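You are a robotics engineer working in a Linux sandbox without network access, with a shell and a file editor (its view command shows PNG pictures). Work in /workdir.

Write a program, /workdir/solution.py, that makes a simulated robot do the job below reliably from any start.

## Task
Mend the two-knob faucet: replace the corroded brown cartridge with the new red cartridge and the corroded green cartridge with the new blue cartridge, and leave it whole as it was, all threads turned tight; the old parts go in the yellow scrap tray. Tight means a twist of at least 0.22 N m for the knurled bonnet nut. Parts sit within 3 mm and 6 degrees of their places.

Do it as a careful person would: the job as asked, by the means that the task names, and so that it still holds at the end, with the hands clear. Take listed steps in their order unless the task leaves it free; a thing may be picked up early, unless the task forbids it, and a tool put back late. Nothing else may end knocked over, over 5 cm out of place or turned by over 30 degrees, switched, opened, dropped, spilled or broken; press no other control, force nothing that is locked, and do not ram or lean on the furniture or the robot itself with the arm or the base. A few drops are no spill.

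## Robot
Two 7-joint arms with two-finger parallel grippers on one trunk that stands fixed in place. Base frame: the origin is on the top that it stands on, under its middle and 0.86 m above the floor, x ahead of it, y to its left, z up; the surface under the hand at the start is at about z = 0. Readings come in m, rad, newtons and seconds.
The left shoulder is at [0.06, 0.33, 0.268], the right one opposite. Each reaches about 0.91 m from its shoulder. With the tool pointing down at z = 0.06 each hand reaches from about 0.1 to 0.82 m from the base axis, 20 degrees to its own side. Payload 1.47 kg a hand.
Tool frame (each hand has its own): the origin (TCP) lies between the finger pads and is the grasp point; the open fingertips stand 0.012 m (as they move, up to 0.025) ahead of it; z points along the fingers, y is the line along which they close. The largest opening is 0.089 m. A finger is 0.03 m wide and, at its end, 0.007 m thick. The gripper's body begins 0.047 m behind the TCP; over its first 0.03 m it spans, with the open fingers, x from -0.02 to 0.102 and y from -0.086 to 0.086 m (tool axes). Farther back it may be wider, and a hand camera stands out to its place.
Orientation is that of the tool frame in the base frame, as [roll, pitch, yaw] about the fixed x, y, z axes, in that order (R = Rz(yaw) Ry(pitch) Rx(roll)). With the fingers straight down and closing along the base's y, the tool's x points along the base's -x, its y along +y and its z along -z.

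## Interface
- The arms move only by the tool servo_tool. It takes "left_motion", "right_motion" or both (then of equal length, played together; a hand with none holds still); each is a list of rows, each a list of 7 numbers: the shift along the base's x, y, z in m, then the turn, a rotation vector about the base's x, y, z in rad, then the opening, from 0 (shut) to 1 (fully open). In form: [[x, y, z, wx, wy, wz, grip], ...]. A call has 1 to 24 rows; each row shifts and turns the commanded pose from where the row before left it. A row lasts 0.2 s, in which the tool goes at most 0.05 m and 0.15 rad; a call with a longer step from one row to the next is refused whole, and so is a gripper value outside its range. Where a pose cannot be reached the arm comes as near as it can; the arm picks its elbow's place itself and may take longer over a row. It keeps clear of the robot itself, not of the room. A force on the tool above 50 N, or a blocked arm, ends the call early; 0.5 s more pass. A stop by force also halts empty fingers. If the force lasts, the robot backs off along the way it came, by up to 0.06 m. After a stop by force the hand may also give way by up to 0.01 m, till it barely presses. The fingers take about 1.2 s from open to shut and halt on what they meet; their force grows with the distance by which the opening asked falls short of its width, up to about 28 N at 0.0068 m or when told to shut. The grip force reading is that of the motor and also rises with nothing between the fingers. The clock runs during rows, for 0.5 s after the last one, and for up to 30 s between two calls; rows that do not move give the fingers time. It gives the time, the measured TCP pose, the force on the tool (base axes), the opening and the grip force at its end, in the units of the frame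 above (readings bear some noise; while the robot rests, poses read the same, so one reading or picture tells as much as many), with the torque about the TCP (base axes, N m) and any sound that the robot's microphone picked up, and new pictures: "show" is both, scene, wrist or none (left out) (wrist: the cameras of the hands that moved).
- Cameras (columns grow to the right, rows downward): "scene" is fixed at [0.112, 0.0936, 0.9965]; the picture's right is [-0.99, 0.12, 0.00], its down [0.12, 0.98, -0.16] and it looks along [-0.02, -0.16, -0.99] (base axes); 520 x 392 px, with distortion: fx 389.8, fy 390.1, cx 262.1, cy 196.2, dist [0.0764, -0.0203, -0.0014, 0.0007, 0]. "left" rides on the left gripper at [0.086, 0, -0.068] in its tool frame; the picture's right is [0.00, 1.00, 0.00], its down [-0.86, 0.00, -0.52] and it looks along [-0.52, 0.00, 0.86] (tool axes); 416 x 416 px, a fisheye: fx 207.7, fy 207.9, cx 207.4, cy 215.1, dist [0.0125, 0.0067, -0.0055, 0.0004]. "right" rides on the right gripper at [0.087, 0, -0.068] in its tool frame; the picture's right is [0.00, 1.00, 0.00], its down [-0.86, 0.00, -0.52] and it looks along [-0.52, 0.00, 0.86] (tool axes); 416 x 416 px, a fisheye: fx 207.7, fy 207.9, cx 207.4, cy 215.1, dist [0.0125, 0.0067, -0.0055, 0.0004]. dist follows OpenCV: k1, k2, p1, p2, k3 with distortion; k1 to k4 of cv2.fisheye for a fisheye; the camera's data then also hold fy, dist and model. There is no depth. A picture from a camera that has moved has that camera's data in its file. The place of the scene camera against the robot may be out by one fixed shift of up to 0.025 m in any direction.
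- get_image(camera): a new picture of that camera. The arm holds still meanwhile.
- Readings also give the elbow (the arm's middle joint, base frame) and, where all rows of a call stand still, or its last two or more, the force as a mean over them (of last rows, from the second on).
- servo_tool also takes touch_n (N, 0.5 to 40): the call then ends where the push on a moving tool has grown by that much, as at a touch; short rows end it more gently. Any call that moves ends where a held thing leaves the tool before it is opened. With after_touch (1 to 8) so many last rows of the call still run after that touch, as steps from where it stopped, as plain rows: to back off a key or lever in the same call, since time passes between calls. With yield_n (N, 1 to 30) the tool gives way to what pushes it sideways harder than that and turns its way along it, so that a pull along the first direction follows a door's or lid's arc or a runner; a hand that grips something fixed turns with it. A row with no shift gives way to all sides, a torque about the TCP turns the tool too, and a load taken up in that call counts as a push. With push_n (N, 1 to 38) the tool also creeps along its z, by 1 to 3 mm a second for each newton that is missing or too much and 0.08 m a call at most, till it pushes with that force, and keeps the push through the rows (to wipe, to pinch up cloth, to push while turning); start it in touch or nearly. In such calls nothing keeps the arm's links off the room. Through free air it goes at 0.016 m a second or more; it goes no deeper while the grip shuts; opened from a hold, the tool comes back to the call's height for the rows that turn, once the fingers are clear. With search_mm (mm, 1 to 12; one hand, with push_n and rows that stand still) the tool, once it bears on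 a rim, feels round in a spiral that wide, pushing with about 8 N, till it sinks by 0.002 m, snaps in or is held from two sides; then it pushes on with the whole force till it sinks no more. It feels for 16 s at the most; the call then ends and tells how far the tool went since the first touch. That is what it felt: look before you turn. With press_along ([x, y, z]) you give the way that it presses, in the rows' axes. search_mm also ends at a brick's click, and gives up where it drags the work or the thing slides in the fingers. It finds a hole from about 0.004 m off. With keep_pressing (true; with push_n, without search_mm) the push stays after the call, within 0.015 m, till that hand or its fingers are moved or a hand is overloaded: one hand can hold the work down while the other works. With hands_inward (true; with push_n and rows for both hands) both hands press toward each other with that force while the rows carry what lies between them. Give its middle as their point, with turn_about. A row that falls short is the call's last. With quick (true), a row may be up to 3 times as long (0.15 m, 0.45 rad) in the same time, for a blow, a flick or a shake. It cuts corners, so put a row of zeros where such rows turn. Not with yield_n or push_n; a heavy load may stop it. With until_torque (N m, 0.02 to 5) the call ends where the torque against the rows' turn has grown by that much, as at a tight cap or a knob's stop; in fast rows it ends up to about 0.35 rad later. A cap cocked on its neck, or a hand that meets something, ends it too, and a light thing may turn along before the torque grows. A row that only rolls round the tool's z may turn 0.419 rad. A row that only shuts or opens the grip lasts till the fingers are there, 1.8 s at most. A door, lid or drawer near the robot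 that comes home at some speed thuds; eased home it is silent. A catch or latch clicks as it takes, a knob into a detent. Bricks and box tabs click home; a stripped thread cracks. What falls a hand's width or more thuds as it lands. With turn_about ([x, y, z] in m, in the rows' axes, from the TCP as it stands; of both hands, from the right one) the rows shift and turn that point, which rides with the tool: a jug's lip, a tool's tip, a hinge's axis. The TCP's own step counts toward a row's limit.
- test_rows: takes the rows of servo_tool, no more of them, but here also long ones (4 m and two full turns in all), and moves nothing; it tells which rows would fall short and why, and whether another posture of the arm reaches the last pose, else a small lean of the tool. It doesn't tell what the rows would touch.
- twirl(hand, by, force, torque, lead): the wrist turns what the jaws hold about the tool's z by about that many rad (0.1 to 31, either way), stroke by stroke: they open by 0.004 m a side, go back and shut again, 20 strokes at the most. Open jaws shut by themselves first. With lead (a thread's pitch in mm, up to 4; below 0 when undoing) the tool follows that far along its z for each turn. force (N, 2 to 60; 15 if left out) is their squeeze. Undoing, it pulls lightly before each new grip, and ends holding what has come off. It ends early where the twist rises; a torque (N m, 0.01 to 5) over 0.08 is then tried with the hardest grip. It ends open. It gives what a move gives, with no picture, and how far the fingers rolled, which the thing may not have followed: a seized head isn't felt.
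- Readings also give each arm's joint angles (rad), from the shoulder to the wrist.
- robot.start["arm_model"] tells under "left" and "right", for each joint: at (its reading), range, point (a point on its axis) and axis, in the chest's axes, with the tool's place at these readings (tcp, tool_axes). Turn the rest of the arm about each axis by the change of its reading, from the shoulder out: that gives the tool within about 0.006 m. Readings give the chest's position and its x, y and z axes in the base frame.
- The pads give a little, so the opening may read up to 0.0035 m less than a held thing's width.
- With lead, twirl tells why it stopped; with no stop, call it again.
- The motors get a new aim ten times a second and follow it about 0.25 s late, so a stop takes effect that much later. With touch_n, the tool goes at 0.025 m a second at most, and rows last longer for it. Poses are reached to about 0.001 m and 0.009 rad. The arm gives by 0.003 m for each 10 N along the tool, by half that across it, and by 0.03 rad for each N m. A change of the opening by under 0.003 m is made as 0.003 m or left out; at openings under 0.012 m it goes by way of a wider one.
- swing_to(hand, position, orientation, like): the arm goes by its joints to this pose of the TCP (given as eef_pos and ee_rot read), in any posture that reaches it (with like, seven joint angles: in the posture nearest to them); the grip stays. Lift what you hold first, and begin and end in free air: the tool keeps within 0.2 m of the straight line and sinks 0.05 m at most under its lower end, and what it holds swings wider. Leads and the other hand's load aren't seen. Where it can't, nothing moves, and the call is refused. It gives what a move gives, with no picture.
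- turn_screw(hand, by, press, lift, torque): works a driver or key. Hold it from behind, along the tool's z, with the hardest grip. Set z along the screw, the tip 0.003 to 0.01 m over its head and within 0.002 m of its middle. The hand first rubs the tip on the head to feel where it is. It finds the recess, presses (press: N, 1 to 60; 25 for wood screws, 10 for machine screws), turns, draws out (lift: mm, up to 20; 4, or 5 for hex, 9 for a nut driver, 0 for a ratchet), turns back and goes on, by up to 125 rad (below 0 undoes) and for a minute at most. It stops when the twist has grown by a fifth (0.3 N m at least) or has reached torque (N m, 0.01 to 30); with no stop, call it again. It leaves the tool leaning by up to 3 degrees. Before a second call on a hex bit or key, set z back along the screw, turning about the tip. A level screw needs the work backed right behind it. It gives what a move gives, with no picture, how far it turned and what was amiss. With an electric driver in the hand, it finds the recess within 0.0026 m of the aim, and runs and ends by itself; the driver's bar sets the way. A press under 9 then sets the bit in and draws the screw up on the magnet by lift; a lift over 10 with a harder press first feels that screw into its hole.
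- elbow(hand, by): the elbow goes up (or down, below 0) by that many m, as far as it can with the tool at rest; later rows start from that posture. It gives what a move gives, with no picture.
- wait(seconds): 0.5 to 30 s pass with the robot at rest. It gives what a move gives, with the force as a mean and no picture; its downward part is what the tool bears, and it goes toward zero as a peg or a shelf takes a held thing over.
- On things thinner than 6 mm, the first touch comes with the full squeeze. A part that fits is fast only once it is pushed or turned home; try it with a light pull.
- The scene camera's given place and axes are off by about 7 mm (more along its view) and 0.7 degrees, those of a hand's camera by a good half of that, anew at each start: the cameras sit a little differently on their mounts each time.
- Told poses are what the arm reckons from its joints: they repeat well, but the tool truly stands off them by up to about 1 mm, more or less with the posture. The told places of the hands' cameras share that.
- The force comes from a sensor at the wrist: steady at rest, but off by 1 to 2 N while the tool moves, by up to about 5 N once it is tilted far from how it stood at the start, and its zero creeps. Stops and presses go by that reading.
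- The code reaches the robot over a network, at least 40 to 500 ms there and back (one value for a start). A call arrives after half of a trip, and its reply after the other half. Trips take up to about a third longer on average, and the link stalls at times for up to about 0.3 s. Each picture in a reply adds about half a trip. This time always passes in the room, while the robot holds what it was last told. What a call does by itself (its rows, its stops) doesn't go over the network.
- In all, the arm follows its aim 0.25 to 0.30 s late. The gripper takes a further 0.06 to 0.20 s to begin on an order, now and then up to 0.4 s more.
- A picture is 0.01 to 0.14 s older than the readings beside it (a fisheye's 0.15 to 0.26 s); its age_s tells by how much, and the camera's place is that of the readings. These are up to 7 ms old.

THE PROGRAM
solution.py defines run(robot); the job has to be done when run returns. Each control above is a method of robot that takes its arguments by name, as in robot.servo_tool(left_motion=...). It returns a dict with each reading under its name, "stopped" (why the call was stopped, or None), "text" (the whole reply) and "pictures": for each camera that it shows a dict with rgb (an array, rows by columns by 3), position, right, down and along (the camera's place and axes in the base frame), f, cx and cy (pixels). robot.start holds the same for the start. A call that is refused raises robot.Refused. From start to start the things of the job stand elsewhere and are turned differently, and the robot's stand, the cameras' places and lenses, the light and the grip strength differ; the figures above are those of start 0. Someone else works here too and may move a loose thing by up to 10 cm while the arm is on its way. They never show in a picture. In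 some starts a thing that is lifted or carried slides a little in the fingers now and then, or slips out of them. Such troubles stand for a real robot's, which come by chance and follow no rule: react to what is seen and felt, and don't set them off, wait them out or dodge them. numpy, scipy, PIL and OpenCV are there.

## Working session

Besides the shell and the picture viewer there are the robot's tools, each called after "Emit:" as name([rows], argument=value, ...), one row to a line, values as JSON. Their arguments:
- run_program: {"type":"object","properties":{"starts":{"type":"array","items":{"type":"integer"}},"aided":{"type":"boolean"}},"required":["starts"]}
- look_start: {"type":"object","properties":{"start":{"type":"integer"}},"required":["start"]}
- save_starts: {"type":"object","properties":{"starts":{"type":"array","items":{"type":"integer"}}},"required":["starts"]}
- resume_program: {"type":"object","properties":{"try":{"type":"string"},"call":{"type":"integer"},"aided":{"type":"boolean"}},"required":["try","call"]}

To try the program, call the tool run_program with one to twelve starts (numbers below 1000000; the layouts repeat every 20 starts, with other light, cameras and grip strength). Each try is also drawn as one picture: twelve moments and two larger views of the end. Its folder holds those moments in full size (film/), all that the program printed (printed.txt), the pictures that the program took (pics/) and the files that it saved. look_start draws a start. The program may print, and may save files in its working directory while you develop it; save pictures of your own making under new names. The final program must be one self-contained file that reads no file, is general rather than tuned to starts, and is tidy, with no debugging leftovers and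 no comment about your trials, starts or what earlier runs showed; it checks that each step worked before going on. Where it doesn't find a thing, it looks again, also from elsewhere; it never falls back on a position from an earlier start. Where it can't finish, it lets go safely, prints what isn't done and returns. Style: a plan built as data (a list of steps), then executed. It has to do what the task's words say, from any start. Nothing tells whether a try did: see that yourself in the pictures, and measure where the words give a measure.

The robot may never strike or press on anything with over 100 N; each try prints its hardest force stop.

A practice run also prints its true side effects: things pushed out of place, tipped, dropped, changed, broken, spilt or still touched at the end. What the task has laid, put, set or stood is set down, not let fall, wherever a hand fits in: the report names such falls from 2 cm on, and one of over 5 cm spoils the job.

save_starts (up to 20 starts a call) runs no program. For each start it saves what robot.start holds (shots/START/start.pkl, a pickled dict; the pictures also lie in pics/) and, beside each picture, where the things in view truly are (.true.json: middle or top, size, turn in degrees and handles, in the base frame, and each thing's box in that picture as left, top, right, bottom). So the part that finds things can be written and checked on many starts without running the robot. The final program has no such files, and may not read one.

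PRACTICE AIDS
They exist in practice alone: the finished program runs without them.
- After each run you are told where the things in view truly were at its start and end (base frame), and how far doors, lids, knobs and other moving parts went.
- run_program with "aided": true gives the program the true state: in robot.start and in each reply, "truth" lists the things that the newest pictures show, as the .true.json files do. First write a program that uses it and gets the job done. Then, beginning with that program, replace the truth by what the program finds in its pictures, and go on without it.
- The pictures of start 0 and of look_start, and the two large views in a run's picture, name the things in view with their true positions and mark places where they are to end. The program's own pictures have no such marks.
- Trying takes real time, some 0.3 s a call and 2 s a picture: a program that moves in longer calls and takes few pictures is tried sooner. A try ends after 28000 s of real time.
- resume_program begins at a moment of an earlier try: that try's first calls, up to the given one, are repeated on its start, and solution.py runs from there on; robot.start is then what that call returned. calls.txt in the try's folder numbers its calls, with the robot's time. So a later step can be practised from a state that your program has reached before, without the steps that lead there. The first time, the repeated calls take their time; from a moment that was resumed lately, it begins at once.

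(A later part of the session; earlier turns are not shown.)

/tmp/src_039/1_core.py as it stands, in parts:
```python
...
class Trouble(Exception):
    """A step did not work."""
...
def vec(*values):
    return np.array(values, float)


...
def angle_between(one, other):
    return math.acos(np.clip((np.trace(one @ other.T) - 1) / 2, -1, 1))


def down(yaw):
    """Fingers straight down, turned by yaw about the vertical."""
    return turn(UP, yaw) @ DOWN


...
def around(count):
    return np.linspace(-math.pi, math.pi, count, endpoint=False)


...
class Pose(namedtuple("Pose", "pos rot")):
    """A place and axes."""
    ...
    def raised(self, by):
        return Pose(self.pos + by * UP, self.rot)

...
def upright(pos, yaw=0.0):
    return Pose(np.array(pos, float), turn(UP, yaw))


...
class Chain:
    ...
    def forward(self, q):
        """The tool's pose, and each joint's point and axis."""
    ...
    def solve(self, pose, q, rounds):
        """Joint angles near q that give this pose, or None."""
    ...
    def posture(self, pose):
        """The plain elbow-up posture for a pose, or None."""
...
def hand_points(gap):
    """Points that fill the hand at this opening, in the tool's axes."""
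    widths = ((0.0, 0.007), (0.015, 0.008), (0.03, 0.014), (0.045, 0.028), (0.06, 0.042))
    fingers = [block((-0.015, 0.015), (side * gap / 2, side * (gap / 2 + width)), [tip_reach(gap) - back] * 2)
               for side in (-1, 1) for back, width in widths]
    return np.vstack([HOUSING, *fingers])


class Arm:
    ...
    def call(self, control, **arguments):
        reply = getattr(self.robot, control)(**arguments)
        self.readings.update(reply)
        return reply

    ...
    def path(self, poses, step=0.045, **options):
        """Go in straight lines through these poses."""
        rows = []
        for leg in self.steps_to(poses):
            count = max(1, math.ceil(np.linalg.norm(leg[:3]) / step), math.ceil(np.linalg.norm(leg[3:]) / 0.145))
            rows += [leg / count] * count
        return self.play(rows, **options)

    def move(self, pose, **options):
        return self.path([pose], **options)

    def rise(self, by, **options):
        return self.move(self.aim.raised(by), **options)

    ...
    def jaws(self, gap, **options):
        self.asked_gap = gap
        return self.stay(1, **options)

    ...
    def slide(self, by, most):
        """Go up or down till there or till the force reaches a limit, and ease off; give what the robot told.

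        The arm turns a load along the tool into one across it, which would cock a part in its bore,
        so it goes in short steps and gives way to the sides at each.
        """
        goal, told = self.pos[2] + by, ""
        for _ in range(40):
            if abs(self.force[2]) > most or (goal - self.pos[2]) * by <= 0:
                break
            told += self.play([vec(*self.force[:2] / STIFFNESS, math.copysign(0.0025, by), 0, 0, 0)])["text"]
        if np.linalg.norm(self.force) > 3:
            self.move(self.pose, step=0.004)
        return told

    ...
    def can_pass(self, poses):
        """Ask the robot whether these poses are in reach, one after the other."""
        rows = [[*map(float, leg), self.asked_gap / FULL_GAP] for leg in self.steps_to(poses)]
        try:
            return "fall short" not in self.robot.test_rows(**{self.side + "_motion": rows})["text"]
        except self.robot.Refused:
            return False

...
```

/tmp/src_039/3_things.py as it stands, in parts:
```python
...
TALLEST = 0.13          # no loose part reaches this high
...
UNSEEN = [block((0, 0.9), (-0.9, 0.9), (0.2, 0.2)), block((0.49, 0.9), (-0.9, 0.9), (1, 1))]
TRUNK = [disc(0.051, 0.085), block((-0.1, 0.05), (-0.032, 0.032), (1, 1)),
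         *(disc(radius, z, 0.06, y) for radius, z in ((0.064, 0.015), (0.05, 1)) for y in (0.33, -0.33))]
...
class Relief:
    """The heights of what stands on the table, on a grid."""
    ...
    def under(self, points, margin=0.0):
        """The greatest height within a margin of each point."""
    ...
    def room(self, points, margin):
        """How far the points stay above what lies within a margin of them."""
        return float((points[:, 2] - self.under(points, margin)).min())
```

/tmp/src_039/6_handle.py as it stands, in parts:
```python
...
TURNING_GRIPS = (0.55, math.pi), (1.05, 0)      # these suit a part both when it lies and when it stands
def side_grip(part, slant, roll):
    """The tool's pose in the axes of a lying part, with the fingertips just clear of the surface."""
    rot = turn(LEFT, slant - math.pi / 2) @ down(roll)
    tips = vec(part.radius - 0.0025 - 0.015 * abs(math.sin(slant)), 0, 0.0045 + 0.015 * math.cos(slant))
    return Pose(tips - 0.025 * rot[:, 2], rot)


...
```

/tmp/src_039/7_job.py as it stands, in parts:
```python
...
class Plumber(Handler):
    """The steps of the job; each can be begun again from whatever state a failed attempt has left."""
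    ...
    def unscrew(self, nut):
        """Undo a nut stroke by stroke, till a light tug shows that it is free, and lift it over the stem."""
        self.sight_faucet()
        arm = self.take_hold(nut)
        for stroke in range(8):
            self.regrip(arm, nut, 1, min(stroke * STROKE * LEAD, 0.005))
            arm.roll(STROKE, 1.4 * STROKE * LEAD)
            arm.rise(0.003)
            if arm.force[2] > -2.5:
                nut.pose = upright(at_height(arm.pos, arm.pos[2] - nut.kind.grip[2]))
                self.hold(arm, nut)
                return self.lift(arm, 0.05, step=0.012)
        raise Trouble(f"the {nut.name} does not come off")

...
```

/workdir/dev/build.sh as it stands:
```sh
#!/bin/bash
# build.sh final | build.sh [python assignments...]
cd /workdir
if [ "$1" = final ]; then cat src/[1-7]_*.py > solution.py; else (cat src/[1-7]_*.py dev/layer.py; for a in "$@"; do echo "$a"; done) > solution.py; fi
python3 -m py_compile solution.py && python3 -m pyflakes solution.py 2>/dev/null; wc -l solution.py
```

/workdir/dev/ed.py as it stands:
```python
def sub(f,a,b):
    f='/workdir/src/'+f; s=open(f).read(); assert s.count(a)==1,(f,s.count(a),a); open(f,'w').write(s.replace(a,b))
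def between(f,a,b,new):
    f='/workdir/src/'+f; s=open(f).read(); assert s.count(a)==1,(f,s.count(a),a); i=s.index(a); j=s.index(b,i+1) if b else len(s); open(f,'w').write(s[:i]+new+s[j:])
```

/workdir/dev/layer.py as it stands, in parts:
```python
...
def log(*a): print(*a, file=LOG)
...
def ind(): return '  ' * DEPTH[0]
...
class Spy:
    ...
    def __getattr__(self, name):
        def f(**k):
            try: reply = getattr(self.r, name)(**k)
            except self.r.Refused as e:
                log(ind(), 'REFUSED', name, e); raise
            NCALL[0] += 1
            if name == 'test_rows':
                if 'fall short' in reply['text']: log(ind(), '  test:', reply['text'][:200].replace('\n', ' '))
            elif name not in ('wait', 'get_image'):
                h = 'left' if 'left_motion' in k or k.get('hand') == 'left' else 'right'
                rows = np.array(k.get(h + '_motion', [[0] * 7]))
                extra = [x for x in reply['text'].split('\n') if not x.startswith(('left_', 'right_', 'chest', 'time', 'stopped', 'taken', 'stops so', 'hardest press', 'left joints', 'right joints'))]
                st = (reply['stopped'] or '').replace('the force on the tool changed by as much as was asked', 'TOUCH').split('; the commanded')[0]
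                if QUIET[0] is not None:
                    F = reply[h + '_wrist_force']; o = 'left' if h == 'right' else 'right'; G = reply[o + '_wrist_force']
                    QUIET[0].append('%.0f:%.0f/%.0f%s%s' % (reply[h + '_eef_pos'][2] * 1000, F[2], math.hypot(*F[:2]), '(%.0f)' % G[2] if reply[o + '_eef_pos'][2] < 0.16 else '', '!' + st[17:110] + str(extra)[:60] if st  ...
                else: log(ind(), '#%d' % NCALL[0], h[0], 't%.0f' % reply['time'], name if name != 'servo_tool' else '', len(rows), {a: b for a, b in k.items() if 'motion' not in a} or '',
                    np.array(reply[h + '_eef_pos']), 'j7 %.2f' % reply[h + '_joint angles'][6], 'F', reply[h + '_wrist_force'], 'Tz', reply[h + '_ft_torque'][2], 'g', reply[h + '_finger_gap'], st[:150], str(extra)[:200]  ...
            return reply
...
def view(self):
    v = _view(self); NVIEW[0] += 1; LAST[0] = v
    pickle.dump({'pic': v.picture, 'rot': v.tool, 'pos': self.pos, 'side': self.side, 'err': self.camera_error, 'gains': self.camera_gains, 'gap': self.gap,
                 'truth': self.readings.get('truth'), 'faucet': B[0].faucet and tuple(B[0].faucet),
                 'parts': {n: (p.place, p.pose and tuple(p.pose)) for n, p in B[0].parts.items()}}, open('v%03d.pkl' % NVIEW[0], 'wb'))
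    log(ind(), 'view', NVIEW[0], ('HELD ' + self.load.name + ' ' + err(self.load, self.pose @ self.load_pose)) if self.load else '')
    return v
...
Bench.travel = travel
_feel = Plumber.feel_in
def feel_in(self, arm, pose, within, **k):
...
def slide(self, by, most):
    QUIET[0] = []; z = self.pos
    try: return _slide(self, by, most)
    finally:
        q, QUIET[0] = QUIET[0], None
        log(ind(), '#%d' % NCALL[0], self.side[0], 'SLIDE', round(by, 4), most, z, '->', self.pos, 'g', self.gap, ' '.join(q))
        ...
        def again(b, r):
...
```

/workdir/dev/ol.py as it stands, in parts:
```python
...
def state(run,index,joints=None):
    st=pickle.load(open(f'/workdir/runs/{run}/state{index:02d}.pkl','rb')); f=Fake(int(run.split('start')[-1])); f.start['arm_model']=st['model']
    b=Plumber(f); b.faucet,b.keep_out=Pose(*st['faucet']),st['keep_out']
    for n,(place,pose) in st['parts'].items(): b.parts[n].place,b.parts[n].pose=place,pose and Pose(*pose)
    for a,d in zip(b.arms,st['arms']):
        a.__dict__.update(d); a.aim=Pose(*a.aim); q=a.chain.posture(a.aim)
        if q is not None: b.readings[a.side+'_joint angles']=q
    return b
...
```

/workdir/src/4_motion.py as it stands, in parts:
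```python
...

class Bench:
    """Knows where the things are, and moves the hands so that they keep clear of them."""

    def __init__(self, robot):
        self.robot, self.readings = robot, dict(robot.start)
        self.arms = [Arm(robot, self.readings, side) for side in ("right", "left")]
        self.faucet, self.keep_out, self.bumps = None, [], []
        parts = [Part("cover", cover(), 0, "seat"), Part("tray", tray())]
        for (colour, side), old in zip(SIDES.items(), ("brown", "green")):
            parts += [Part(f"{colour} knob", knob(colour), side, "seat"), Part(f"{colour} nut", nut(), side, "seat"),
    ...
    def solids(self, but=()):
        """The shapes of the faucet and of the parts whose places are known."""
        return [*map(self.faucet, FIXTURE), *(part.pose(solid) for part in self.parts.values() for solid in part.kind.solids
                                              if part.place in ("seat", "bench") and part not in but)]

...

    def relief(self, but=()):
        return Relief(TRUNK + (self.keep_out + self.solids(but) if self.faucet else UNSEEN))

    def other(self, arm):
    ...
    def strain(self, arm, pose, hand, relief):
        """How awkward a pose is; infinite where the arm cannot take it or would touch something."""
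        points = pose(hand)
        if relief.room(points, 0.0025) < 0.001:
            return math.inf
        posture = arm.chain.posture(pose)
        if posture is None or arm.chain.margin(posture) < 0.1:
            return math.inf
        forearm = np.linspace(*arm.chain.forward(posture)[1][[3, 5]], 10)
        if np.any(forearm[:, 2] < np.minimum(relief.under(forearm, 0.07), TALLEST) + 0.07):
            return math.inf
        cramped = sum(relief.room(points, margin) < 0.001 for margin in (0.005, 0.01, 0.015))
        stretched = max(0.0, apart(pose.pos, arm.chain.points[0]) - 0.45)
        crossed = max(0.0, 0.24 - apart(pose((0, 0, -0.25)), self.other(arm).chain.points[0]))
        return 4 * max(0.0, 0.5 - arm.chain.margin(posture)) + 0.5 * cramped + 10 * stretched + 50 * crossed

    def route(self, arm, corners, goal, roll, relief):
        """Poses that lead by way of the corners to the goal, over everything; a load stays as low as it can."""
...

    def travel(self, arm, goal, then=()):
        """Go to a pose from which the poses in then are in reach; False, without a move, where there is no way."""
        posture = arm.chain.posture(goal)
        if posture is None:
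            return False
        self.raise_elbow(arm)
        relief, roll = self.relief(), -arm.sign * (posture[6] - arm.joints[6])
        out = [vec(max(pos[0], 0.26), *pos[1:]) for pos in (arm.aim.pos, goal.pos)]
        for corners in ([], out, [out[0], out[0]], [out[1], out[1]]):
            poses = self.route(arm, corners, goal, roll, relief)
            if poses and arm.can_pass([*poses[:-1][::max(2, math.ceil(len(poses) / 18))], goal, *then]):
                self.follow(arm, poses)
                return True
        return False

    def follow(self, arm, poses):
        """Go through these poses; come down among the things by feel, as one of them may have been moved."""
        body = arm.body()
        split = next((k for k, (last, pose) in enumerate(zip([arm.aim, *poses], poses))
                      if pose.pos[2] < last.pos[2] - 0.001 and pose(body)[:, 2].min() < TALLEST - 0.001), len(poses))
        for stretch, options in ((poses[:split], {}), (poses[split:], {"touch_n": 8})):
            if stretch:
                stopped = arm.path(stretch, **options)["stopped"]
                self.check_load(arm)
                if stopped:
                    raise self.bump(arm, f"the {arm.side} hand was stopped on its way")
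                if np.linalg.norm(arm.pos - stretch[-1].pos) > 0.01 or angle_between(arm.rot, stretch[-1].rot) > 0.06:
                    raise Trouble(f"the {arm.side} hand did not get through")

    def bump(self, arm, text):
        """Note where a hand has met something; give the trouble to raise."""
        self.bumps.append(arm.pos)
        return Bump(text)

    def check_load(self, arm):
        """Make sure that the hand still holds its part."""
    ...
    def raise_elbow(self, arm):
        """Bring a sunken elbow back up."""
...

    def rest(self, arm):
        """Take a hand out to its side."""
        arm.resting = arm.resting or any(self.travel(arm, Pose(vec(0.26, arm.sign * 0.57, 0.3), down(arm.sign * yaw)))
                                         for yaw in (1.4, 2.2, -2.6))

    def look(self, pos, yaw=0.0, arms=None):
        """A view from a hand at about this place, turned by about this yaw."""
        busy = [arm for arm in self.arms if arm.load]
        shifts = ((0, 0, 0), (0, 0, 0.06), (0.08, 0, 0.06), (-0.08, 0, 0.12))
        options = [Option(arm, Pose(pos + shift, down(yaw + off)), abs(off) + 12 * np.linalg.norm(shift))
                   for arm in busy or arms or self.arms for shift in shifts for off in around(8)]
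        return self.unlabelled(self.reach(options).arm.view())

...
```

```bash
cd /workdir; cut -c1-260 runs/041_start69/log.txt; cat runs/041_start69/calls.txt | tail -8
```

```text
===== ('probe',) calls 200 t 344.3 real 07:22:02
range [-3.0543 -2.0246 -3.0543 -0.0524 -3.0543 -1.6581 -3.0543] [3.0543 2.0595 3.0543 3.1591 3.0543 3.1067 3.0543]
joints [ 1.588 -0.684 -1.023  3.033  1.726  0.199 -2.733] posture [ 1.3502 -0.5358 -0.7693  3.0552  1.7265  0.3897 -2.6517] elbow [0.1078, -0.4929, 0.5121] pos [ 0.2311 -0.0807  0.088 ] [[-0.01, 1.0, 0.0], [0.6, 0.0, 0.8], [0.8, 0.01, -0.6]]
 #201 r t346  1  [ 0.2314 -0.0811  0.1282] j7 -2.90 F [0.1, -0.7, 0.4] Tz 0.0 g 0.0307  
joints [ 1.85  -1.292 -1.143  2.96   1.836 -0.457 -2.897] posture None elbow [0.182, -0.582, 0.3701] pos [ 0.2314 -0.0811  0.1282]
0.0 [ 0.2317 -0.0808  0.1283] 0.1013783149308532
0.1 [ 0.3455 -0.1047  0.1965] 0.16682484148635507
0.2 [ 0.4227 -0.1588  0.2724] 0.23432430758268988
0.30000000000000004 [ 0.4613 -0.2191  0.3409] 0.29173371550144955
0.4 [ 0.4724 -0.2713  0.3894] 0.3395341673120067
0.5 [ 0.4697 -0.3148  0.4113] 0.3638414755381815
0.6000000000000001 [ 0.4595 -0.3574  0.4069] 0.3693109844657103
0.7000000000000001 [ 0.4395 -0.4069  0.3829] 0.34978408298888375
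0.8 [ 0.4022 -0.4641  0.3496] 0.315931189637198
0.9 [ 0.3419 -0.5221  0.3187] 0.287937157198662
1.0 [ 0.2599 -0.5699  0.3   ] 0.27534071138194255
 #202 r t350 swing_to 1 {'hand': 'right', 'position': [0.26, -0.57, 0.3], 'orientation': [3.141592653589793, 0.0, 1.7415926535897934], 'like': [-0.8763087587453622, -0.5734383536282526, -0.00013300913598402776, 2.3546227552305585, 2.5721008004575552e-05, 1.360
time: 350.4
left_eef_pos: [0.2591, 0.5704, 0.3001]
left_ee_rot: [3.142, 0.004, -1.745]
left_wrist_force: [-0.4, 0.0, 0.2]
left_ft_torque: [0.0, -0.08, 0.0]
left_finger_gap: 0.0317
left_gripper_force: 0.0
left_joint angles: [-2.049, 1.649, 2.464, 2.203, -1.012, 2.311, -1.412]
left_elbow: [-0.047, 0.607, 0.286]
right_eef_pos: [0.2594, -0.5702, 0.2999]
right_ee_rot: [3.14, 0.0, 1.74]
right_wrist_force: [0.4, -0.9, 0.9]
right_ft_torque: [0.15, 0.06, 0.0]
right_finger_gap: 0.0307
right_gripper_force: 0.0
right_joint angles: [-0.817, -0.576, -0.047, 2.356, -0.024, 1.36, -2.592]
right_elbow: [-0.0209, -0.2481, 0.5421]
chest position: [-0.0, 0.0001, 0.2679]
chest axes: [[1.0, 0.0, 0.0], [0.0, 1.0, 0.0], [0.0, 0.0, 1.0]]
joints [-0.817 -0.576 -0.047  2.356 -0.024  1.36  -2.592] wanted [-0.8763 -0.5734 -0.0001  2.3546  0.      1.3601 -2.6178]
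 #203 r t357 swing_to 1 {'hand': 'right', 'position': [0.3, -0.0, 0.19], 'orientation': [3.141592653589793, 0.0, -1.5415926535897932], 'like': [0.9418488857170155, -0.15974925314086075, -7.276275225436522e-05, 2.3310644688247564, 9.405412656896331e-05, 0.96990
joints [ 0.885 -0.161  0.058  2.328  0.005  0.974  2.477] wanted [ 0.9418 -0.1597 -0.0001  2.3311  0.0001  0.9699  2.4835] [-0.0003  0.0002  0.0001]
 #204 r t364 swing_to 1 {'hand': 'right', 'position': [0.3, -0.1, 0.19], 'orientation': [3.141592653589793, 0.0, 3.141592653589793], 'like': [0.7638532985561254, -0.43104207921129667, -0.0001692539210617905, 2.5701225954333173, 3.051629873298406e-05, 1.0025754
joints [ 0.773 -0.431 -0.01   2.573 -0.003  0.997 -2.375] wanted [ 0.7639 -0.431  -0.0002  2.5701  0.      1.0026 -2.3777] [ 0.     -0.0004 -0.0002]
 #205 r t366 swing_to 1 {'hand': 'right', 'position': [0.3, -0.2, 0.19], 'orientation': [3.141592653589793, 0.0, 1.5415926535897932], 'like': [0.49602030252578555, -0.6741284020756712, -0.00019419739922227634, 2.73476823296898, -1.918248569007195e-05, 1.080781
joints [ 0.497 -0.677 -0.003  2.737  0.     1.08  -1.044] wanted [ 0.496  -0.6741 -0.0002  2.7348 -0.      1.0808 -1.0455] [-0.0003 -0.0005  0.0002]
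END 07:22:24
198 342.6 s servo_tool
199 343.9 s wait
200 344.3 s get_image
201 346.3 s servo_tool
202 350.4 s swing_to
203 357.1 s swing_to
204 363.6 s swing_to
205 366.1 s swing_to
```

```bash
cd /workdir; cat runs/040_start72/printed.txt | head -5; grep -n "other arm\|force on the tool" runs/040_start72/log.txt | cut -c1-300 | head; W=260 dev/L 040_start72 "take_off', 'blue knob" | grep -v "view\|ranked" | head -24; echo; W=260 dev/L 040_start72 "stand_up', 'blue" | grep -v "view\|ranked" | head -40 | grep -B12 "take_off"
```

```text
take_off blue knob: the right hand was stopped on its way
The faucet is mended.
177:     #205 r t292  17  [0.2581 0.065  0.2031] j7 2.40 F [-0.1, 0.9, -0.3] Tz 0.03 g 0.0559 stopped in row 12 (left hand): the force on the tool passed its limit at 71 N (the readings are from after the stop) (hand on the other arm) 
182:   #207 r t293  22  [0.2542 0.0196 0.2165] j7 2.00 F [0.0, -0.3, -0.8] Tz 0.0 g 0.0888 stopped in row 5 (left hand): the force on the tool passed its limit at 72 N (the readings are from after the stop) (hand on the other arm) 
===== ('take_off', 'blue knob') calls 190 t 267.4 real 06:01:07
> take_off blue knob
  > pull_off blue knob
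    > sight_faucet 
       #192 l t272 15 [0.3519 0.0803 0.1912] j7 -2.45 F [-0.6, -0.2, 0.2] Tz 0.0 g 0.0888 
       #196 l t275 5 [0.3521 -0.04 0.1912] j7 -2.23 F [-0.7, -0.1, -0.1] Tz 0.02 g 0.0888 
    < sight_faucet [0.3351 0.02 0. ] yaw -0.004 ERR [0.1 0.] ty -90.0
    > hold_board left
       #199 l t278 1 [0.3522 -0.0395 0.1911] j7 -2.24 F [-0.6, -0.2, 0.0] Tz 0.02 g 0.0 
       #201 l t284 24 [0.3379 0.0317 0.1885] j7 0.37 F [-0.2, 0.2, 0.2] Tz 0.02 g 0.0 
       #202 l t287 13 [0.3313 0.0685 0.1881] j7 1.66 F [-0.1, 0.4, 0.3] Tz 0.02 g 0.0 
       #203 l t289 1 {'touch_n': 5} [0.3313 0.0688 0.1588] j7 1.60 F [0.3, 0.4, 0.7] Tz -0.01 g 0.0 
     #205 r t292 17 [0.2581 0.065 0.2031] j7 2.40 F [-0.1, 0.9, -0.3] Tz 0.03 g 0.0559 the force on the tool passed its limit at 71 N (the readings are from after the stop) (hand on the other arm) 
     TROUBLE the right hand was stopped on its way
   TROUBLE the right hand was stopped on its way
> back_off 
> locate tray
   #207 r t293 22 [0.2542 0.0196 0.2165] j7 2.00 F [0.0, -0.3, -0.8] Tz 0.0 g 0.0888 the force on the tool passed its limit at 72 N (the readings are from after the stop) (hand on the other arm) 
   #209 r t298 20 [0.2586 -0.5701 0.2974] j7 -1.21 F [0.0, -0.2, -0.2] Tz -0.01 g 0.0888 
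   #211 l t304 24 [0.3497 0.1545 0.2505] j7 -0.92 F [-0.4, 0.1, -0.1] Tz 0.02 g 0.0888 
   #212 l t306 8 [0.352 0.1914 0.2679] j7 -1.75 F [-0.7, 0.1, 0.0] Tz 0.01 g 0.0888 
   #214 l t308 8 [0.3455 0.2269 0.2393] j7 -1.08 F [-0.6, 0.1, 0.2] Tz 0.01 g 0.0888 
< locate [0.346 0.227 0.023] tilt 0 ERR [1.5 -0.6 0.] tt 0 ty -90.0
> locate red cartridge

===== ('stand_up', 'blue cartridge') calls 190 t 267.4 real 06:01:07
> stand_up blue cartridge
  > park blue cartridge
===== ('take_off', 'blue knob') calls 190 t 267.4 real 06:01:07
> take_off blue knob
```

```bash
cd /workdir; cat runs/040_start61/printed.txt | head -5; n=$(grep -n "hand on the other arm\|5[0-9] N" runs/040_start61/log.txt | head -1 | cut -d: -f1); sed -n "$((n-24)),$((n+3))p" runs/040_start61/log.txt | sed -e 's/  */ /g' | cut -c1-230
```

```text
The faucet is mended.
 noway left [0.26 0.57 0.3 ] wrist [0.26 0.57 0.55] x [-0.2 -1. 0. ]
 test: left hand would fall short: row 14, 15, 16, 17, 18 (row 14: joint 5, 7 at its end (1 is at the shoulder); short by 0.02 m and 0.192 rad; another posture of the arm reaches the last pose)
 test: left hand would fall short: row 14, 15, 16, 17, 18, 19 (row 14: joint 5, 7 at its end (1 is at the shoulder); short by 0.005 m and 0.052 rad; another posture of the arm reaches the last pose)
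 test: left hand would fall short: row 10, 11, 12, 13, 14, 15, 16, 17, 18, 19 (row 10: joint 7 at its end (1 is at the shoulder); short by 0.0 m and 0.489 rad; another posture of the arm reaches the last pos
 noway left [0.26 0.57 0.3 ] wrist [0.26 0.57 0.55] x [ 0.6 -0.8 0. ]
 test: left hand would fall short: row 14, 15 (row 14: joint 5, 7 at its end (1 is at the shoulder); short by 0.054 m and 0.401 rad; another posture of the arm reaches the last pose)
 test: left hand would fall short: row 14, 15 (row 14: joint 5, 7 at its end (1 is at the shoulder); short by 0.037 m and 0.279 rad; another posture of the arm reaches the last pose)
 test: left hand would fall short: row 9, 10, 11, 12, 13, 14, 15, 16 (row 9: the arm would meet the other arm; short by 0.0 m and 0.524 rad; another posture of the arm reaches the last pose)
 noway left [0.26 0.57 0.3 ] wrist [0.26 0.57 0.55] x [0.9 0.5 0. ]
 #202 r t297 14 [ 0.3578 -0.1157 0.1771] j7 -2.62 F [1.8, 3.9, 7.6] Tz -0.19 g 0.0888 
 view 35 
 test: left hand would fall short: row 11, 12, 13, 14, 15 (row 11: joint 5, 7 at its end (1 is at the shoulder); short by 0.016 m and 0.175 rad; another posture of the arm reaches the last pose)
 test: left hand would fall short: row 11, 12, 13, 14, 15, 16 (row 11: joint 5, 7 at its end (1 is at the shoulder); short by 0.003 m and 0.035 rad; another posture of the arm reaches the last pose)
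 test: left hand would fall short: row 8, 9, 10, 11, 12, 13, 14, 15, 16 (row 8: joint 7 at its end (1 is at the shoulder); short by 0.0 m and 0.314 rad; another posture of the arm reaches the last pose)
 noway left [0.26 0.57 0.3 ] wrist [0.26 0.57 0.55] x [-0.2 -1. 0. ]
 test: left hand would fall short: row 14, 15, 16, 17, 18 (row 14: joint 5, 7 at its end (1 is at the shoulder); short by 0.02 m and 0.192 rad; another posture of the arm reaches the last pose)
 test: left hand would fall short: row 14, 15, 16, 17, 18, 19 (row 14: joint 5, 7 at its end (1 is at the shoulder); short by 0.005 m and 0.052 rad; another posture of the arm reaches the last pose)
 test: left hand would fall short: row 10, 11, 12, 13, 14, 15, 16, 17, 18, 19 (row 10: joint 7 at its end (1 is at the shoulder); short by 0.0 m and 0.489 rad; another posture of the arm reaches the last pos
 noway left [0.26 0.57 0.3 ] wrist [0.26 0.57 0.55] x [ 0.6 -0.8 0. ]
 test: left hand would fall short: row 14, 15 (row 14: joint 5, 7 at its end (1 is at the shoulder); short by 0.054 m and 0.401 rad; another posture of the arm reaches the last pose)
 test: left hand would fall short: row 14, 15 (row 14: joint 5, 7 at its end (1 is at the shoulder); short by 0.037 m and 0.279 rad; another posture of the arm reaches the last pose)
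 test: left hand would fall short: row 9, 10, 11, 12, 13, 14, 15, 16 (row 9: the arm would meet the other arm; short by 0.0 m and 0.506 rad; another posture of the arm reaches the last pose)
 noway left [0.26 0.57 0.3 ] wrist [0.26 0.57 0.55] x [0.9 0.5 0. ]
 #215 r t307 24 [ 0.3456 -0.1222 0.172 ] j7 0.13 F [-35.8, -19.2, 15.7] Tz 1.88 g 0.0892 
 #216 r t308 13 [ 0.3432 -0.119 0.1751] j7 0.33 F [1.0, -3.4, 1.8] Tz -0.04 g 0.0888 stopped in row 4 (right hand): the force on the tool passed its limit at 55 N (the readings are from after the stop) (hand on the other arm) 
 > ranked blue cartridge cpu16
 < ranked []
 #218 r t312 16 [ 0.2606 -0.5699 0.2983] j7 -2.20 F [0.0, -0.2, 0.1] Tz 0.0 g 0.0888 
```

```bash
cd /workdir; sed -n "135,164p" runs/040_start72/log.txt | sed -e 's/  */ /g' | cut -c1-260; grep -n "^ *#[0-9]* r " runs/040_start72/log.txt | awk -F: '$1<177' | tail -3 | cut -c1-200
```

```text
 < confirm (True, 'q 0.79', '[ 0.355 -0.207 0.022] tilt 90 ERR [0.5 0.7 0.3] ttilt 90 tyaw 180.0')
 > pick red cartridge cpu13
 > take_up red cartridge cpu13
 #173 r t237 12 [ 0.3557 -0.2085 0.1597] j7 1.62 F [-0.3, -0.2, -0.1] Tz -0.02 g 0.0308 
 #174 r t241 2 {'touch_n': 8} [ 0.356 -0.2087 0.0885] j7 1.42 F [-0.1, -0.2, -0.2] Tz -0.02 g 0.0308 
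 > confirm right red cartridge cpu14
 view 34 
 < confirm (True, 'q 0.65', '[ 0.355 -0.205 0.022] tilt 90 ERR [-0.2 2.6 0.3] ttilt 90 tyaw 180.0')
 > lower_around right red cartridge cpu14
 #177 r t243 1 [ 0.3553 -0.2066 0.0887] j7 1.39 F [-0.1, -0.3, -0.3] Tz -0.01 g 0.0308 
 #178 r t244 1 [ 0.3553 -0.2067 0.0887] j7 1.39 F [-0.2, -0.3, -0.3] Tz -0.01 g 0.0308 
 #179 r t244 1 [ 0.3553 -0.2079 0.0886] j7 1.39 F [-0.1, -0.1, -0.3] Tz -0.01 g 0.0308 
 #180 r t247 1 {'touch_n': 5} [ 0.3548 -0.2072 0.0432] j7 1.28 F [-0.2, -0.2, 0.1] Tz 0.0 g 0.0308 
 #181 r t248 1 [ 0.3547 -0.2072 0.0433] j7 1.28 F [0.0, -0.3, -0.3] Tz 0.0 g 0.02 
 #182 r t249 3 [ 0.3545 -0.2071 0.0631] j7 1.32 F [0.1, -0.2, -0.4] Tz 0.0 g 0.02 
 > park red cartridge cpu14
 #184 r t254 15 [0.2373 0.0659 0.1995] j7 2.20 F [-0.2, -0.2, -0.7] Tz 0.01 g 0.02 
 #185 r t262 6 {'touch_n': 8} [0.2103 0.1291 0.068 ] j7 2.49 F [-0.1, -0.1, -0.6] Tz -0.01 g 0.02 
 > set_down right cpu14
 #186 r t264 3 {'touch_n': 2.5} [0.2105 0.1285 0.0424] j7 2.54 F [-0.2, -0.3, -0.1] Tz 0.0 g 0.0197 stopped in row 3 (right hand): TOUCH 
 #187 r t265 1 [0.2106 0.1285 0.0423] j7 2.54 F [-0.1, 0.0, -0.2] Tz 0.0 g 0.0308 
 #188 r t266 3 [0.2102 0.1286 0.0881] j7 2.44 F [0.0, 0.2, -0.2] Tz -0.03 g 0.0308 
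 > confirm right red cartridge cpu14
 view 35 
 < confirm (True, 'q 0.59', '[0.232 0.128 0.042] tilt 0 ERR [-0.4 -0.7 0. ] ttilt 0 tyaw -6.0')
===== ('stand_up', 'blue cartridge') calls 190 t 267.4 real 06:01:07
> stand_up blue cartridge cpu14
 > park blue cartridge cpu14
===== ('take_off', 'blue knob') calls 190 t 267.4 real 06:01:07
> take_off blue knob cpu14
154:       #186 r t264  3 {'touch_n': 2.5} [0.2105 0.1285 0.0424] j7 2.54 F [-0.2, -0.3, -0.1] Tz 0.0 g 0.0197 stopped in row 3 (right hand): TOUCH 
155:       #187 r t265  1  [0.2106 0.1285 0.0423] j7 2.54 F [-0.1, 0.0, -0.2] Tz 0.0 g 0.0308  
156:       #188 r t266  3  [0.2102 0.1286 0.0881] j7 2.44 F [0.0, 0.2, -0.2] Tz -0.03 g 0.0308  
```

```bash
cd /workdir; ls runs/041_start69/film runs/041_start69/pics | head -40
```

```text
runs/041_start69/film:
00_0s.png
01_19s.png
02_42s.png
03_63s.png
04_86s.png
05_105s.png
06_138s.png
07_167s.png
08_215s.png
09_257s.png
10_323s.png
11_366s.png

runs/041_start69/pics:
237_right.json
237_right.png
```

```bash
cd /workdir; cat > /tmp/exp.py <<'E'
def sw(arm, goal, like=True):
    q = arm.chain.posture(goal)
    try:
        r = arm.call('swing_to', hand=arm.side, position=list(map(float, goal.pos)), orientation=list(map(float, Rotation.from_matrix(goal.rot).as_euler('xyz'))), like=list(map(float, q)))
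        log('joints', arm.joints, 'wanted', q, arm.pos - goal.pos, r['text'].split('time')[0])
    except arm.robot.Refused as e: log('refused', e)
    arm.aim = arm.pose
def probe(self):
    arm, left = self.arms
    log('joints', arm.joints, 'posture', arm.chain.posture(arm.pose), 'left', left.joints)
    arm.rise(0.08)
    sw(left, Pose(vec(0.26, 0.57, 0.3), down(1.4)))
    sw(arm, Pose(vec(0.26, -0.57, 0.3), down(-1.4)))
    c = self.parts['blue cartridge'].pose.pos
    log('cartridge', c)
    arm.jaws(0.0)
    sw(arm, Pose(vec(c[0], c[1] - 0.07, 0.17), down(1.57)))
    arm.move(Pose(vec(c[0], c[1] - 0.07, 0.07), down(1.57)), touch_n=5)
    sw(arm, Pose(vec(c[0], c[1], 0.07), down(1.57)))
    arm.rise(0.12); arm.view(); log([t for t in self.readings['truth'] if 'new' in t['name']])
Plumber.probe = probe
E
dev/build.sh "RESUME='/workdir/runs/040_start69/state03.pkl'" "$(cat /tmp/exp.py)" "STEPS=[('probe',)]"
```

```text
1815 solution.py
```

Emit:
resume_program(try="040_start69", call=200, aided=true)

```text
start 69: the program ran to its end; ended at 373 s after 10 calls; force stops 0; side effects: none; picture: runs/042_start69/film.png
truly, at the start (base frame, m): new red cartridge middle [0.21, 0.012, 0.042], turned 24.0 degrees; new blue cartridge middle [0.155, -0.059, 0.01], turned -94.0 degrees; chrome spout cover middle [0.301, 0.02, 0.096], turned -90.0 degrees; red faucet knob middle [0.335, 0.071, 0.106], turned -90.0 degrees; blue faucet knob middle [0.335, -0.031, 0.106], turned -90.0 degrees; scrap top [0.345, 0.228, 0.016], turned -90.0 degrees; yellow scrap tray middle [0.345, 0.228, 0.023], turned -90.0 degrees; shaker start key middle [0.46, 0.065, 0.035], slid to -0.0 (shut 0.0, open 0.003); battery charger middle [0.543, 0.2, 0.024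], turned -90.0 degrees; nail lamp timer key middle [0.498, 0.438, 0.086], slid to -0.0 (shut 0.0, open 0.003); shaker cradle middle [0.505, 0.048, 0.049], turned to -0.0 degrees (shut 0.0, open 8.0); faucet body middle [0.335, 0.02, 0.045], turned -90.0 degrees; nail lamp middle [0.483, 0.41, 0.042], turned -90.0 degrees; brush washer key middle [0.46, -0.12, 0.038], slid to -0.0 (shut 0.0, open 0.003); polish shaker middle [0.498, 0.04, 0.03], turned -90.0 degrees; rechargeable battery middle [0.536, 0.004, 0.058], turned 0.0 degrees
truly, at the end (base frame, m): new red cartridge middle [0.21, 0.012, 0.042], turned 24.0 degrees; new blue cartridge middle [0.23, -0.02, 0.022], turned -177.0 degrees; chrome spout cover middle [0.301, 0.02, 0.096], turned -90.0 degrees; red faucet knob middle [0.335, 0.071, 0.106], turned -90.0 degrees; blue faucet knob middle [0.335, -0.031, 0.106], turned -90.0 degrees; scrap top [0.345, 0.228, 0.016], turned -90.0 degrees; faucet body middle [0.335, 0.02, 0.045], turned -90.0 degrees; faucet repair board middle [0.295, 0.02, 0.02], turned -90.0 degrees; filling jug middle [0.307, 0.679, 0.063], turned 100.0 degrees; brush washer key middle [0.46, -0.12, 0.038], slid to -0.0 (shut 0.0, open 0.003); shaker start key middle [0.46, 0.065, 0.035], slid to -0.0 (shut 0.0, open 0.003); gel nail swatch middle [0.272, 0.48, 0.004], turned 0.0 degrees; shaker cradle middle [0.505, 0.048, 0.049], turned to -0.0 degrees (shut 0.0, open 8.0); polish shaker middle [0.498, 0.04, 0.03], turned -90.0 degrees; gel nail swatch middle [0.272, 0.42, 0.004], turned 0.0 degrees; brush washer middle [0.513, -0.14, 0.073], turned -90.0 degrees
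truly, parts that move: shaker start key slides from 0 (shut) to 3 (open) mm: -0 at the start, -0 to -0 on the way, -0 at the end; nail lamp timer key slides from 0 (shut) to 3 (open) mm: -0 at the start, -0 to -0 on the way, -0 at the end; shaker cradle turns from 0 (shut) to 8 (open) degrees: -0 at the start, -0 to -0 on the way, -0 at the end; brush washer key slides from 0 (shut) to 3 (open) mm: -0 at the start, -0 to -0 on the way, -0 at the end; wax warmer dial turns from 0 (shut) to 200 (open) degrees: 0 at the start, 0 to 0 on the way, 0 at the end; wax warmer lid turns from 0 (shut) to 105 (open) degrees: -0 at the start, -0 to -0 on the way, -0 at the end
The faucet is mended.
```

```bash
cd /workdir; sed -e 's/  */ /g' runs/042_start69/log.txt | cut -c1-420
```

```text
===== ('probe',) calls 200 t 344.3 real 07:24:35
joints [ 1.588 -0.684 -1.023 3.033 1.726 0.199 -2.733] posture [ 1.3487 -0.5346 -0.7686 3.0551 1.726 0.3911 -2.6517] left [-2.049 1.649 2.464 2.201 -1.012 2.311 -1.412]
 #201 r t346 2 [ 0.2315 -0.0805 0.1686] j7 -2.89 F [0.2, -0.9, 1.0] Tz -0.02 g 0.0307 
 #202 l t351 swing_to 1 {'hand': 'left', 'position': [0.26, 0.57, 0.3], 'orientation': [-3.141592653589793, 0.0, -1.7415926535897934], 'like': [-0.8758170989172773, -0.5738128695236714, 0.00010459649310792796, 2.3551523089723534, -1.5475264143957612e-06, 1.360253146990687, -2.6173320572310996]} [0.2595 0.5706 0.3005] j7 -2.59 F [-0.9, 0.3, 0.4] Tz 0.0 g 0.0317 
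joints [-0.82 -0.574 -0.047 2.354 -0.023 1.36 -2.594] wanted [-0.8758 -0.5738 0.0001 2.3552 -0. 1.3603 -2.6173] [-0.0005 0.0006 0.0005] 
 #203 r t355 swing_to 1 {'hand': 'right', 'position': [0.26, -0.57, 0.3], 'orientation': [3.141592653589793, 0.0, 1.7415926535897934], 'like': [-0.8763087587453622, -0.5734383536282526, -0.00013300913598402776, 2.3546227552305585, 2.5721008004575552e-05, 1.3601325114863083, -2.6178043389922134]} [ 0.2593 -0.57 0.2998] j7 -2.59 F [0.3, -0.5, 0.8] Tz 0.0 g 0.0307 
joints [-0.812 -0.578 -0.051 2.358 -0.028 1.358 -2.594] wanted [-0.8763 -0.5734 -0.0001 2.3546 0. 1.3601 -2.6178] [-0.0007 0. -0.0002] 
cartridge [ 0.2325 -0.0598 0.012 ]
 #204 r t357 1 [ 0.2598 -0.5697 0.3 ] j7 -2.59 F [0.1, -0.5, 0.9] Tz -0.01 g 0.0 
 #205 r t363 swing_to 1 {'hand': 'right', 'position': [0.23245958717546608, -0.12982446458787877, 0.17], 'orientation': [3.1415926535897927, 0.0, -1.5715926535897933], 'like': [0.8594099144075531, -0.6863115000279325, -7.862019274777277e-05, 2.80127097827844, 6.350608039800646e-05, 1.0264483403905287, 2.431146437719811]} [ 0.2323 -0.1297 0.1695] j7 2.40 F [0.3, -0.5, 0.8] Tz 0.01 g 0.0 
joints [ 0.81 -0.682 0.049 2.8 0.035 1.026 2.4 ] wanted [ 0.8594 -0.6863 -0.0001 2.8013 0.0001 1.0264 2.4311] [-0.0002 0.0001 -0.0005] 
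 #206 r t368 3 {'touch_n': 5} [ 0.2323 -0.1298 0.0704] j7 2.39 F [0.0, -0.6, 1.4] Tz -0.01 g 0.0 
 #207 r t370 swing_to 1 {'hand': 'right', 'position': [0.23245958717546608, -0.05982446458787876, 0.07], 'orientation': [3.1415926535897927, 0.0, -1.5715926535897933], 'like': [1.0025282124193517, -0.18915302084128502, -0.00010556556409743647, 2.7695607923306453, 0.00011849818029590741, 0.5609744321130866, 2.5741730796025877]} [ 0.2323 -0.0593 0.0702] j7 2.56 F [-0.1, -0.9, 0.8] Tz 0.0 g 0.0 
joints [ 0.953 -0.185 0.054 2.763 0.016 0.567 2.562] wanted [ 1.0025 -0.1892 -0.0001 2.7696 0.0001 0.561 2.5742] [-0.0002 0.0005 0.0002] 
 #208 r t371 3 [ 0.2322 -0.0605 0.1894] j7 2.56 F [0.1, -0.6, 0.6] Tz 0.01 g 0.0 
 view 1 
[{'name': 'new red cartridge', 'centre': [0.21, 0.012, 0.042], 'size': [0.02, 0.02, 0.06], 'yaw': 24.0, 'tilt': 0, 'foot_top_z': [0.012, 0.072]}, {'name': 'new blue cartridge', 'centre': [0.23, -0.02, 0.022], 'size': [0.02, 0.02, 0.06], 'yaw': -177.0, 'tilt': 90, 'foot_top_z': [0.008, 0.036]}]
END 07:25:02
```

```bash
cd /workdir; cat runs/03[14]_*/log.txt runs/040_*/log.txt | grep "test:" | sed -e 's/.*(row [0-9]*: //; s/short by [0-9.]* m and [0-9.]* rad//; s/joint [0-9, ]* at/joint N at/; s/[0-9.]\+/N/g' | cut -c1-110 | sort | uniq -c | sort -rn | head -24; for r in runs/040_*; do echo -n "$r tests $(grep -c test: $r/log.txt) elbow $(grep -c ' elbow ' $r/log.txt) views $(grep -c '^ *view' $r/log.txt) "; grep "=====\|END" $r/log.txt | sed -n '1p;$p' | awk '{printf "%s ", $NF}'; echo; done
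```

```text
    301 the arm would meet the robot's body; ; another posture of the arm reaches the last pose)
     89 joint N at its end (N is at the shoulder); ; another posture of the arm reaches the last pose)
     13 the arm would meet the robot's body; ; another posture of the arm reach
      7 the arm would meet the robot's body; ; another posture of the arm reac
      3 joint N at its end (N is at the shoulder); ; another posture of the arm reaches the last pos
      2 the arm would meet the other arm; ; another posture of the arm reaches the last pose)
      1 joint N at its end (N is at the shoulder); ; another posture of the arm reaches the last pose
      1 joint N at its end (N is at the shoulder); ; another posture of the arm reaches the last 
runs/040_start55 tests 0 elbow 13 views 99 05:53:48 06:35:14 
runs/040_start60 tests 0 elbow 14 views 90 05:54:22 06:33:58 
runs/040_start61 tests 33 elbow 20 views 107 05:54:53 06:40:27 
runs/040_start64 tests 312 elbow 3 views 53 05:53:48 06:06:12 
runs/040_start65 tests 0 elbow 23 views 94 05:54:53 06:41:39 
runs/040_start67 tests 0 elbow 15 views 92 05:53:50 06:42:40 
runs/040_start69 tests 36 elbow 14 views 49 05:54:19 06:06:57 
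runs/040_start70 tests 0 elbow 7 views 82 05:54:53 06:30:07 
runs/040_start72 tests 0 elbow 16 views 95 05:54:52 06:31:46 
runs/040_start76 tests 16 elbow 53 views 227 05:54:22 06:43:43 
runs/040_start78 tests 0 elbow 32 views 178 05:53:50 06:30:10 
runs/040_start79 tests 0 elbow 15 views 82 05:54:24 06:35:33 
```

```bash
cd /workdir; cp -r src /tmp/src_040; cat dev/ed.py; cat > /tmp/e.py <<'E'
exec(open('/workdir/dev/ed.py').read())
sub('1_core.py','''    def rise(self, by, **options):
''','''    def swing(self, posture):
        """Go by the joints to a posture, in legs so short that each is taken the direct way."""
        self.resting, legs = False, 1 + int(np.abs(posture - self.joints)[:6].max())
        for joints in np.linspace(self.joints, posture, legs + 1)[1:]:
            pose = self.chain.forward(joints)[0]
            reply = self.call("swing_to", hand=self.side, position=pose.pos.tolist(), like=joints.tolist(),
                              orientation=Rotation.from_matrix(pose.rot).as_euler("xyz").tolist())
            self.aim = self.pose
            if reply["stopped"]:
                break
        return reply

    def rise(self, by, **options):
''')
sub('4_motion.py','''    def relief(self, but=()):
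        return Relief(TRUNK + (self.keep_out + self.solids(but) if self.faucet else UNSEEN))
''','''    def relief(self, but=(), also=()):
        return Relief([*TRUNK, *also, *(self.keep_out + self.solids(but) if self.faucet else UNSEEN)])
''')
sub('4_motion.py','''        if posture is None or arm.chain.margin(posture) < 0.1:
            return math.inf
        forearm = np.linspace(*arm.chain.forward(posture)[1][[3, 5]], 10)
        if np.any(forearm[:, 2] < np.minimum(relief.under(forearm, 0.07), TALLEST) + 0.07):
            return math.inf
''','''        if posture is None or arm.chain.margin(posture) < 0.1 or forearm_grazes(arm, posture, relief):
            return math.inf
''')
sub('4_motion.py','''class Bench:
''','''def forearm_grazes(arm, posture, relief):
    """Whether the arm between elbow and wrist comes down among the things."""
    forearm = np.linspace(*arm.chain.forward(posture)[1][[3, 5]], 10)
    return np.any(forearm[:, 2] < np.minimum(relief.under(forearm, 0.07), TALLEST) + 0.07)


def can_swing(arm, posture, relief):
    """Whether the joints' direct way to a posture keeps over the things and clear of them."""
    body, way = arm.body(), np.linspace(arm.joints, posture, 50)
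    places = [arm.chain.forward(joints)[0](body) for joints in way]
    floor = min(TALLEST, places[0][:, 2].min() - 0.005)
    for joints, points in zip(way, places):
        margin = min(0.02, *(0.002 + 0.2 * np.abs(points - end).max() for end in (places[0], places[-1])))
        if points[:, 2].min() < floor or relief.room(points, margin) < margin / 2 or forearm_grazes(arm, joints, relief):
            return False
    return True


class Bench:
''')
between('4_motion.py','    def travel(self','    def follow(self','''    def glide(self, arm, goal, then, relief):
        """Go to a pose in straight lines, if the arm can follow them."""
        self.raise_elbow(arm)
        roll = -arm.sign * (arm.chain.posture(goal)[6] - arm.joints[6])
        out = [vec(max(pos[0], 0.26), *pos[1:]) for pos in (arm.aim.pos, goal.pos)]
        for corners in ([], out, [out[0], out[0]], [out[1], out[1]]):
            poses = self.route(arm, corners, goal, roll, relief)
            if poses and arm.can_pass([*poses[:-1][::max(2, math.ceil(len(poses) / 18))], goal, *then]):
                self.follow(arm, poses)
                return True
        return False

    def swing(self, arm, goal, then, relief):
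        """Rise over the things, go by the joints to the plain posture over a pose, and come down to it, if there is room."""
        body = arm.body()
        for height in (0.14, 0.17, 0.21):
            start, end = (pose.raised(max(0.0, height - pose(body)[:, 2].min())) for pose in (arm.aim, goal))
            if start.pos[2] > arm.aim.pos[2] + 0.005 and arm.can_pass([start]):
                self.follow(arm, [start])
            posture = arm.chain.posture(end)
            if posture is not None and can_swing(arm, posture, relief):
                with suppress(self.robot.Refused):
                    self.check_move(arm, arm.swing(posture), end)
                    if arm.can_pass([goal, *then]):
                        self.follow(arm, [goal])
                        return True
        return False

    def travel(self, arm, goal, then=()):
        """Go to a pose from which the poses in then are in reach; False where there is no way.

        Straight lines keep a load low, but the arm's posture drifts on them; a swing sets it right again.
        """
        other = self.other(arm)
        relief = self.relief(also=[other.pose(other.body())])
        ways = (self.glide, self.swing) if arm.load else (self.swing, self.glide)
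        return arm.chain.posture(goal) is not None and any(way(arm, goal, then, relief) for way in ways)

''')
between('4_motion.py','''                stopped = arm.path(stretch, **options)["stopped"]''','    def bump(self','''                self.check_move(arm, arm.path(stretch, **options), stretch[-1])

    def check_move(self, arm, reply, goal):
        """Make sure that a hand has got to a pose, and its load with it."""
        self.check_load(arm)
        if reply["stopped"]:
            raise self.bump(arm, f"the {arm.side} hand was stopped on its way")
        if np.linalg.norm(arm.pos - goal.pos) > 0.01 or angle_between(arm.rot, goal.rot) > 0.06:
            raise Trouble(f"the {arm.side} hand did not get through")

''')
between('4_motion.py','    def rest(self','    def look(self','''    def rest(self, arm):
        """Take a hand out to its side."""
        if not arm.resting and not any(self.travel(arm, Pose(vec(0.26, arm.sign * 0.57, 0.3), down(arm.sign * yaw)))
                                       for yaw in (1.4, 2.2, -2.6)):
            raise Trouble(f"the {arm.side} hand finds no way out to its side")
        arm.resting = True

''')
sub('1_core.py','''            if abs(self.force[2]) > most or (goal - self.pos[2]) * by <= 0:''','''            if -np.sign(by) * self.force[2] > most or (goal - self.pos[2]) * by <= 0:''')
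sub('7_job.py','''            arm.rise(0.003)
            if arm.force[2] > -2.5:
''','''            undone = arm.pos[2]
            arm.slide(0.012, 4)
            if arm.pos[2] > undone + 0.01 and arm.force[2] > -4:
''')
E
python3 /tmp/e.py; python3 - <<'E'
import re
s=open('/workdir/dev/layer.py').read()
s=s.replace("{a: b for a, b in k.items() if 'motion' not in a} or '',","{a: b for a, b in k.items() if 'motion' not in a and a not in ('like', 'position', 'orientation', 'hand')} or '',")
s=s.replace("'j7 %.2f' % reply[h + '_joint angles'][6],","'j' + ' '.join('%.1f' % j for j in reply[h + '_joint angles']) if name == 'swing_to' or len(rows) > 4 else 'j7 %.2f' % reply[h + '_joint angles'][6], 'OFF %.2f' % np.abs(np.array(k['like']) - reply[h + '_joint angles']).max() if name == 'swing_to' else '',")
s=s.replace("_feel = Plumber.feel_in","""_glide = Bench.glide
def glide(self, arm, *a):
    if not arm.load: log(ind(), 'GLIDE', arm.side, arm.pos, '->', a[0].pos)
    return _glide(self, arm, *a)
Bench.glide = glide
_feel = Plumber.feel_in""")
open('/workdir/dev/layer.py','w').write(s)
E
cat > /tmp/a.py <<'E'
exec(open('/workdir/dev/ol.py').read())
import random
rng=np.random.default_rng(0)
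for run in ('040_start64','040_start72','040_start61'):
    b=state(run,3); part=b.parts['red cartridge']; res={}
    spots=b.spots(part,())
    relief=b.relief(but=[part]); hand=hand_points(0.031); full=b.relief()
    for spot,cost in spots[:12]:
      for arm in b.arms:
        for grip in TURNING_GRIPS+((0.85,math.pi),):
          for yaw in around(12):
            part.pose=upright(part.pose.pos); 
            pose=spot@upright((0,0,0),yaw)@side_grip(part,*grip)
            s=b.strain(arm,pose,hand,relief)
            if s>6: continue
            arm.asked_gap=0.031; b.readings[arm.side+'_finger_gap']=0.031
            rest=arm.chain.posture(Pose(vec(0.26, arm.sign * 0.57, 0.3), down(arm.sign * 1.4)))
            out='none'
            for h in (0.06,0.14,0.17,0.21):
                p=pose.raised(h-pose(hand)[:,2].min()); q=arm.chain.solve(p,arm.chain.posture(pose),60)
                if q is None: continue
                b.readings[arm.side+'_joint angles']=q
                if can_swing(arm,rest,relief): 
                    out=h; 
                    if h>0.1: break
            res[out]=res.get(out,0)+1
            if out=='none' and res[out]<6: print(run,arm.side,pose.pos,'wrist',pose((0,0,-0.25)),round(s,1))
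    print(run,res)
E
time python3 /tmp/a.py
```

```text
def sub(f,a,b):
    f='/workdir/src/'+f; s=open(f).read(); assert s.count(a)==1,(f,s.count(a),a); open(f,'w').write(s.replace(a,b))
def between(f,a,b,new):
    f='/workdir/src/'+f; s=open(f).read(); assert s.count(a)==1,(f,s.count(a),a); i=s.index(a); j=s.index(b,i+1) if b else len(s); open(f,'w').write(s[:i]+new+s[j:])
040_start64 right [0.2134 0.0896 0.0424] wrist [0.0288 0.1962 0.173 ] 5.5
040_start64 right [0.2472 0.0878 0.0456] wrist [0.3549 0.15   0.2625] 1.1
040_start64 right [0.2407 0.0942 0.0456] wrist [0.3029 0.202  0.2625] 0.1
040_start64 right [0.2319 0.0966 0.0456] wrist [0.2319 0.221  0.2625] 1.9
040_start64 right [0.223  0.0942 0.0456] wrist [0.1609 0.202  0.2625] 3.9
040_start64 {'none': 77, 0.21: 4, 0.14: 93, 0.17: 17}
040_start72 right [0.2468 0.1375 0.0456] wrist [0.3544 0.1999 0.2625] 1.5
040_start72 right [0.2403 0.144  0.0456] wrist [0.3024 0.2518 0.2625] 0.6
040_start72 right [0.2315 0.1463 0.0456] wrist [0.2313 0.2707 0.2625] 3.5
040_start72 right [0.2488 0.1387 0.0452] wrist [0.3916 0.2214 0.233 ] 2.3
040_start72 right [0.2315 0.1486 0.0452] wrist [0.2312 0.3136 0.233 ] 5.4
040_start72 {0.17: 29, 'none': 74, 0.14: 56, 0.21: 7}
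040_start61 right [0.2101 0.1796 0.0424] wrist [-0.003   0.1795  0.173 ] 4.6
040_start61 right [0.2468 0.1885 0.0456] wrist [0.3544 0.2508 0.2625] 2.0
040_start61 right [0.2403 0.1949 0.0456] wrist [0.3024 0.3027 0.2625] 1.0
040_start61 right [0.2315 0.1973 0.0456] wrist [0.2314 0.3217 0.2625] 4.5
040_start61 right [0.2488 0.1896 0.0452] wrist [0.3916 0.2723 0.233 ] 2.4
040_start61 {'none': 95, 0.17: 51, 0.21: 16, 0.14: 42}
real	0m25.519s
user	0m24.651s
sys	0m0.187s
```

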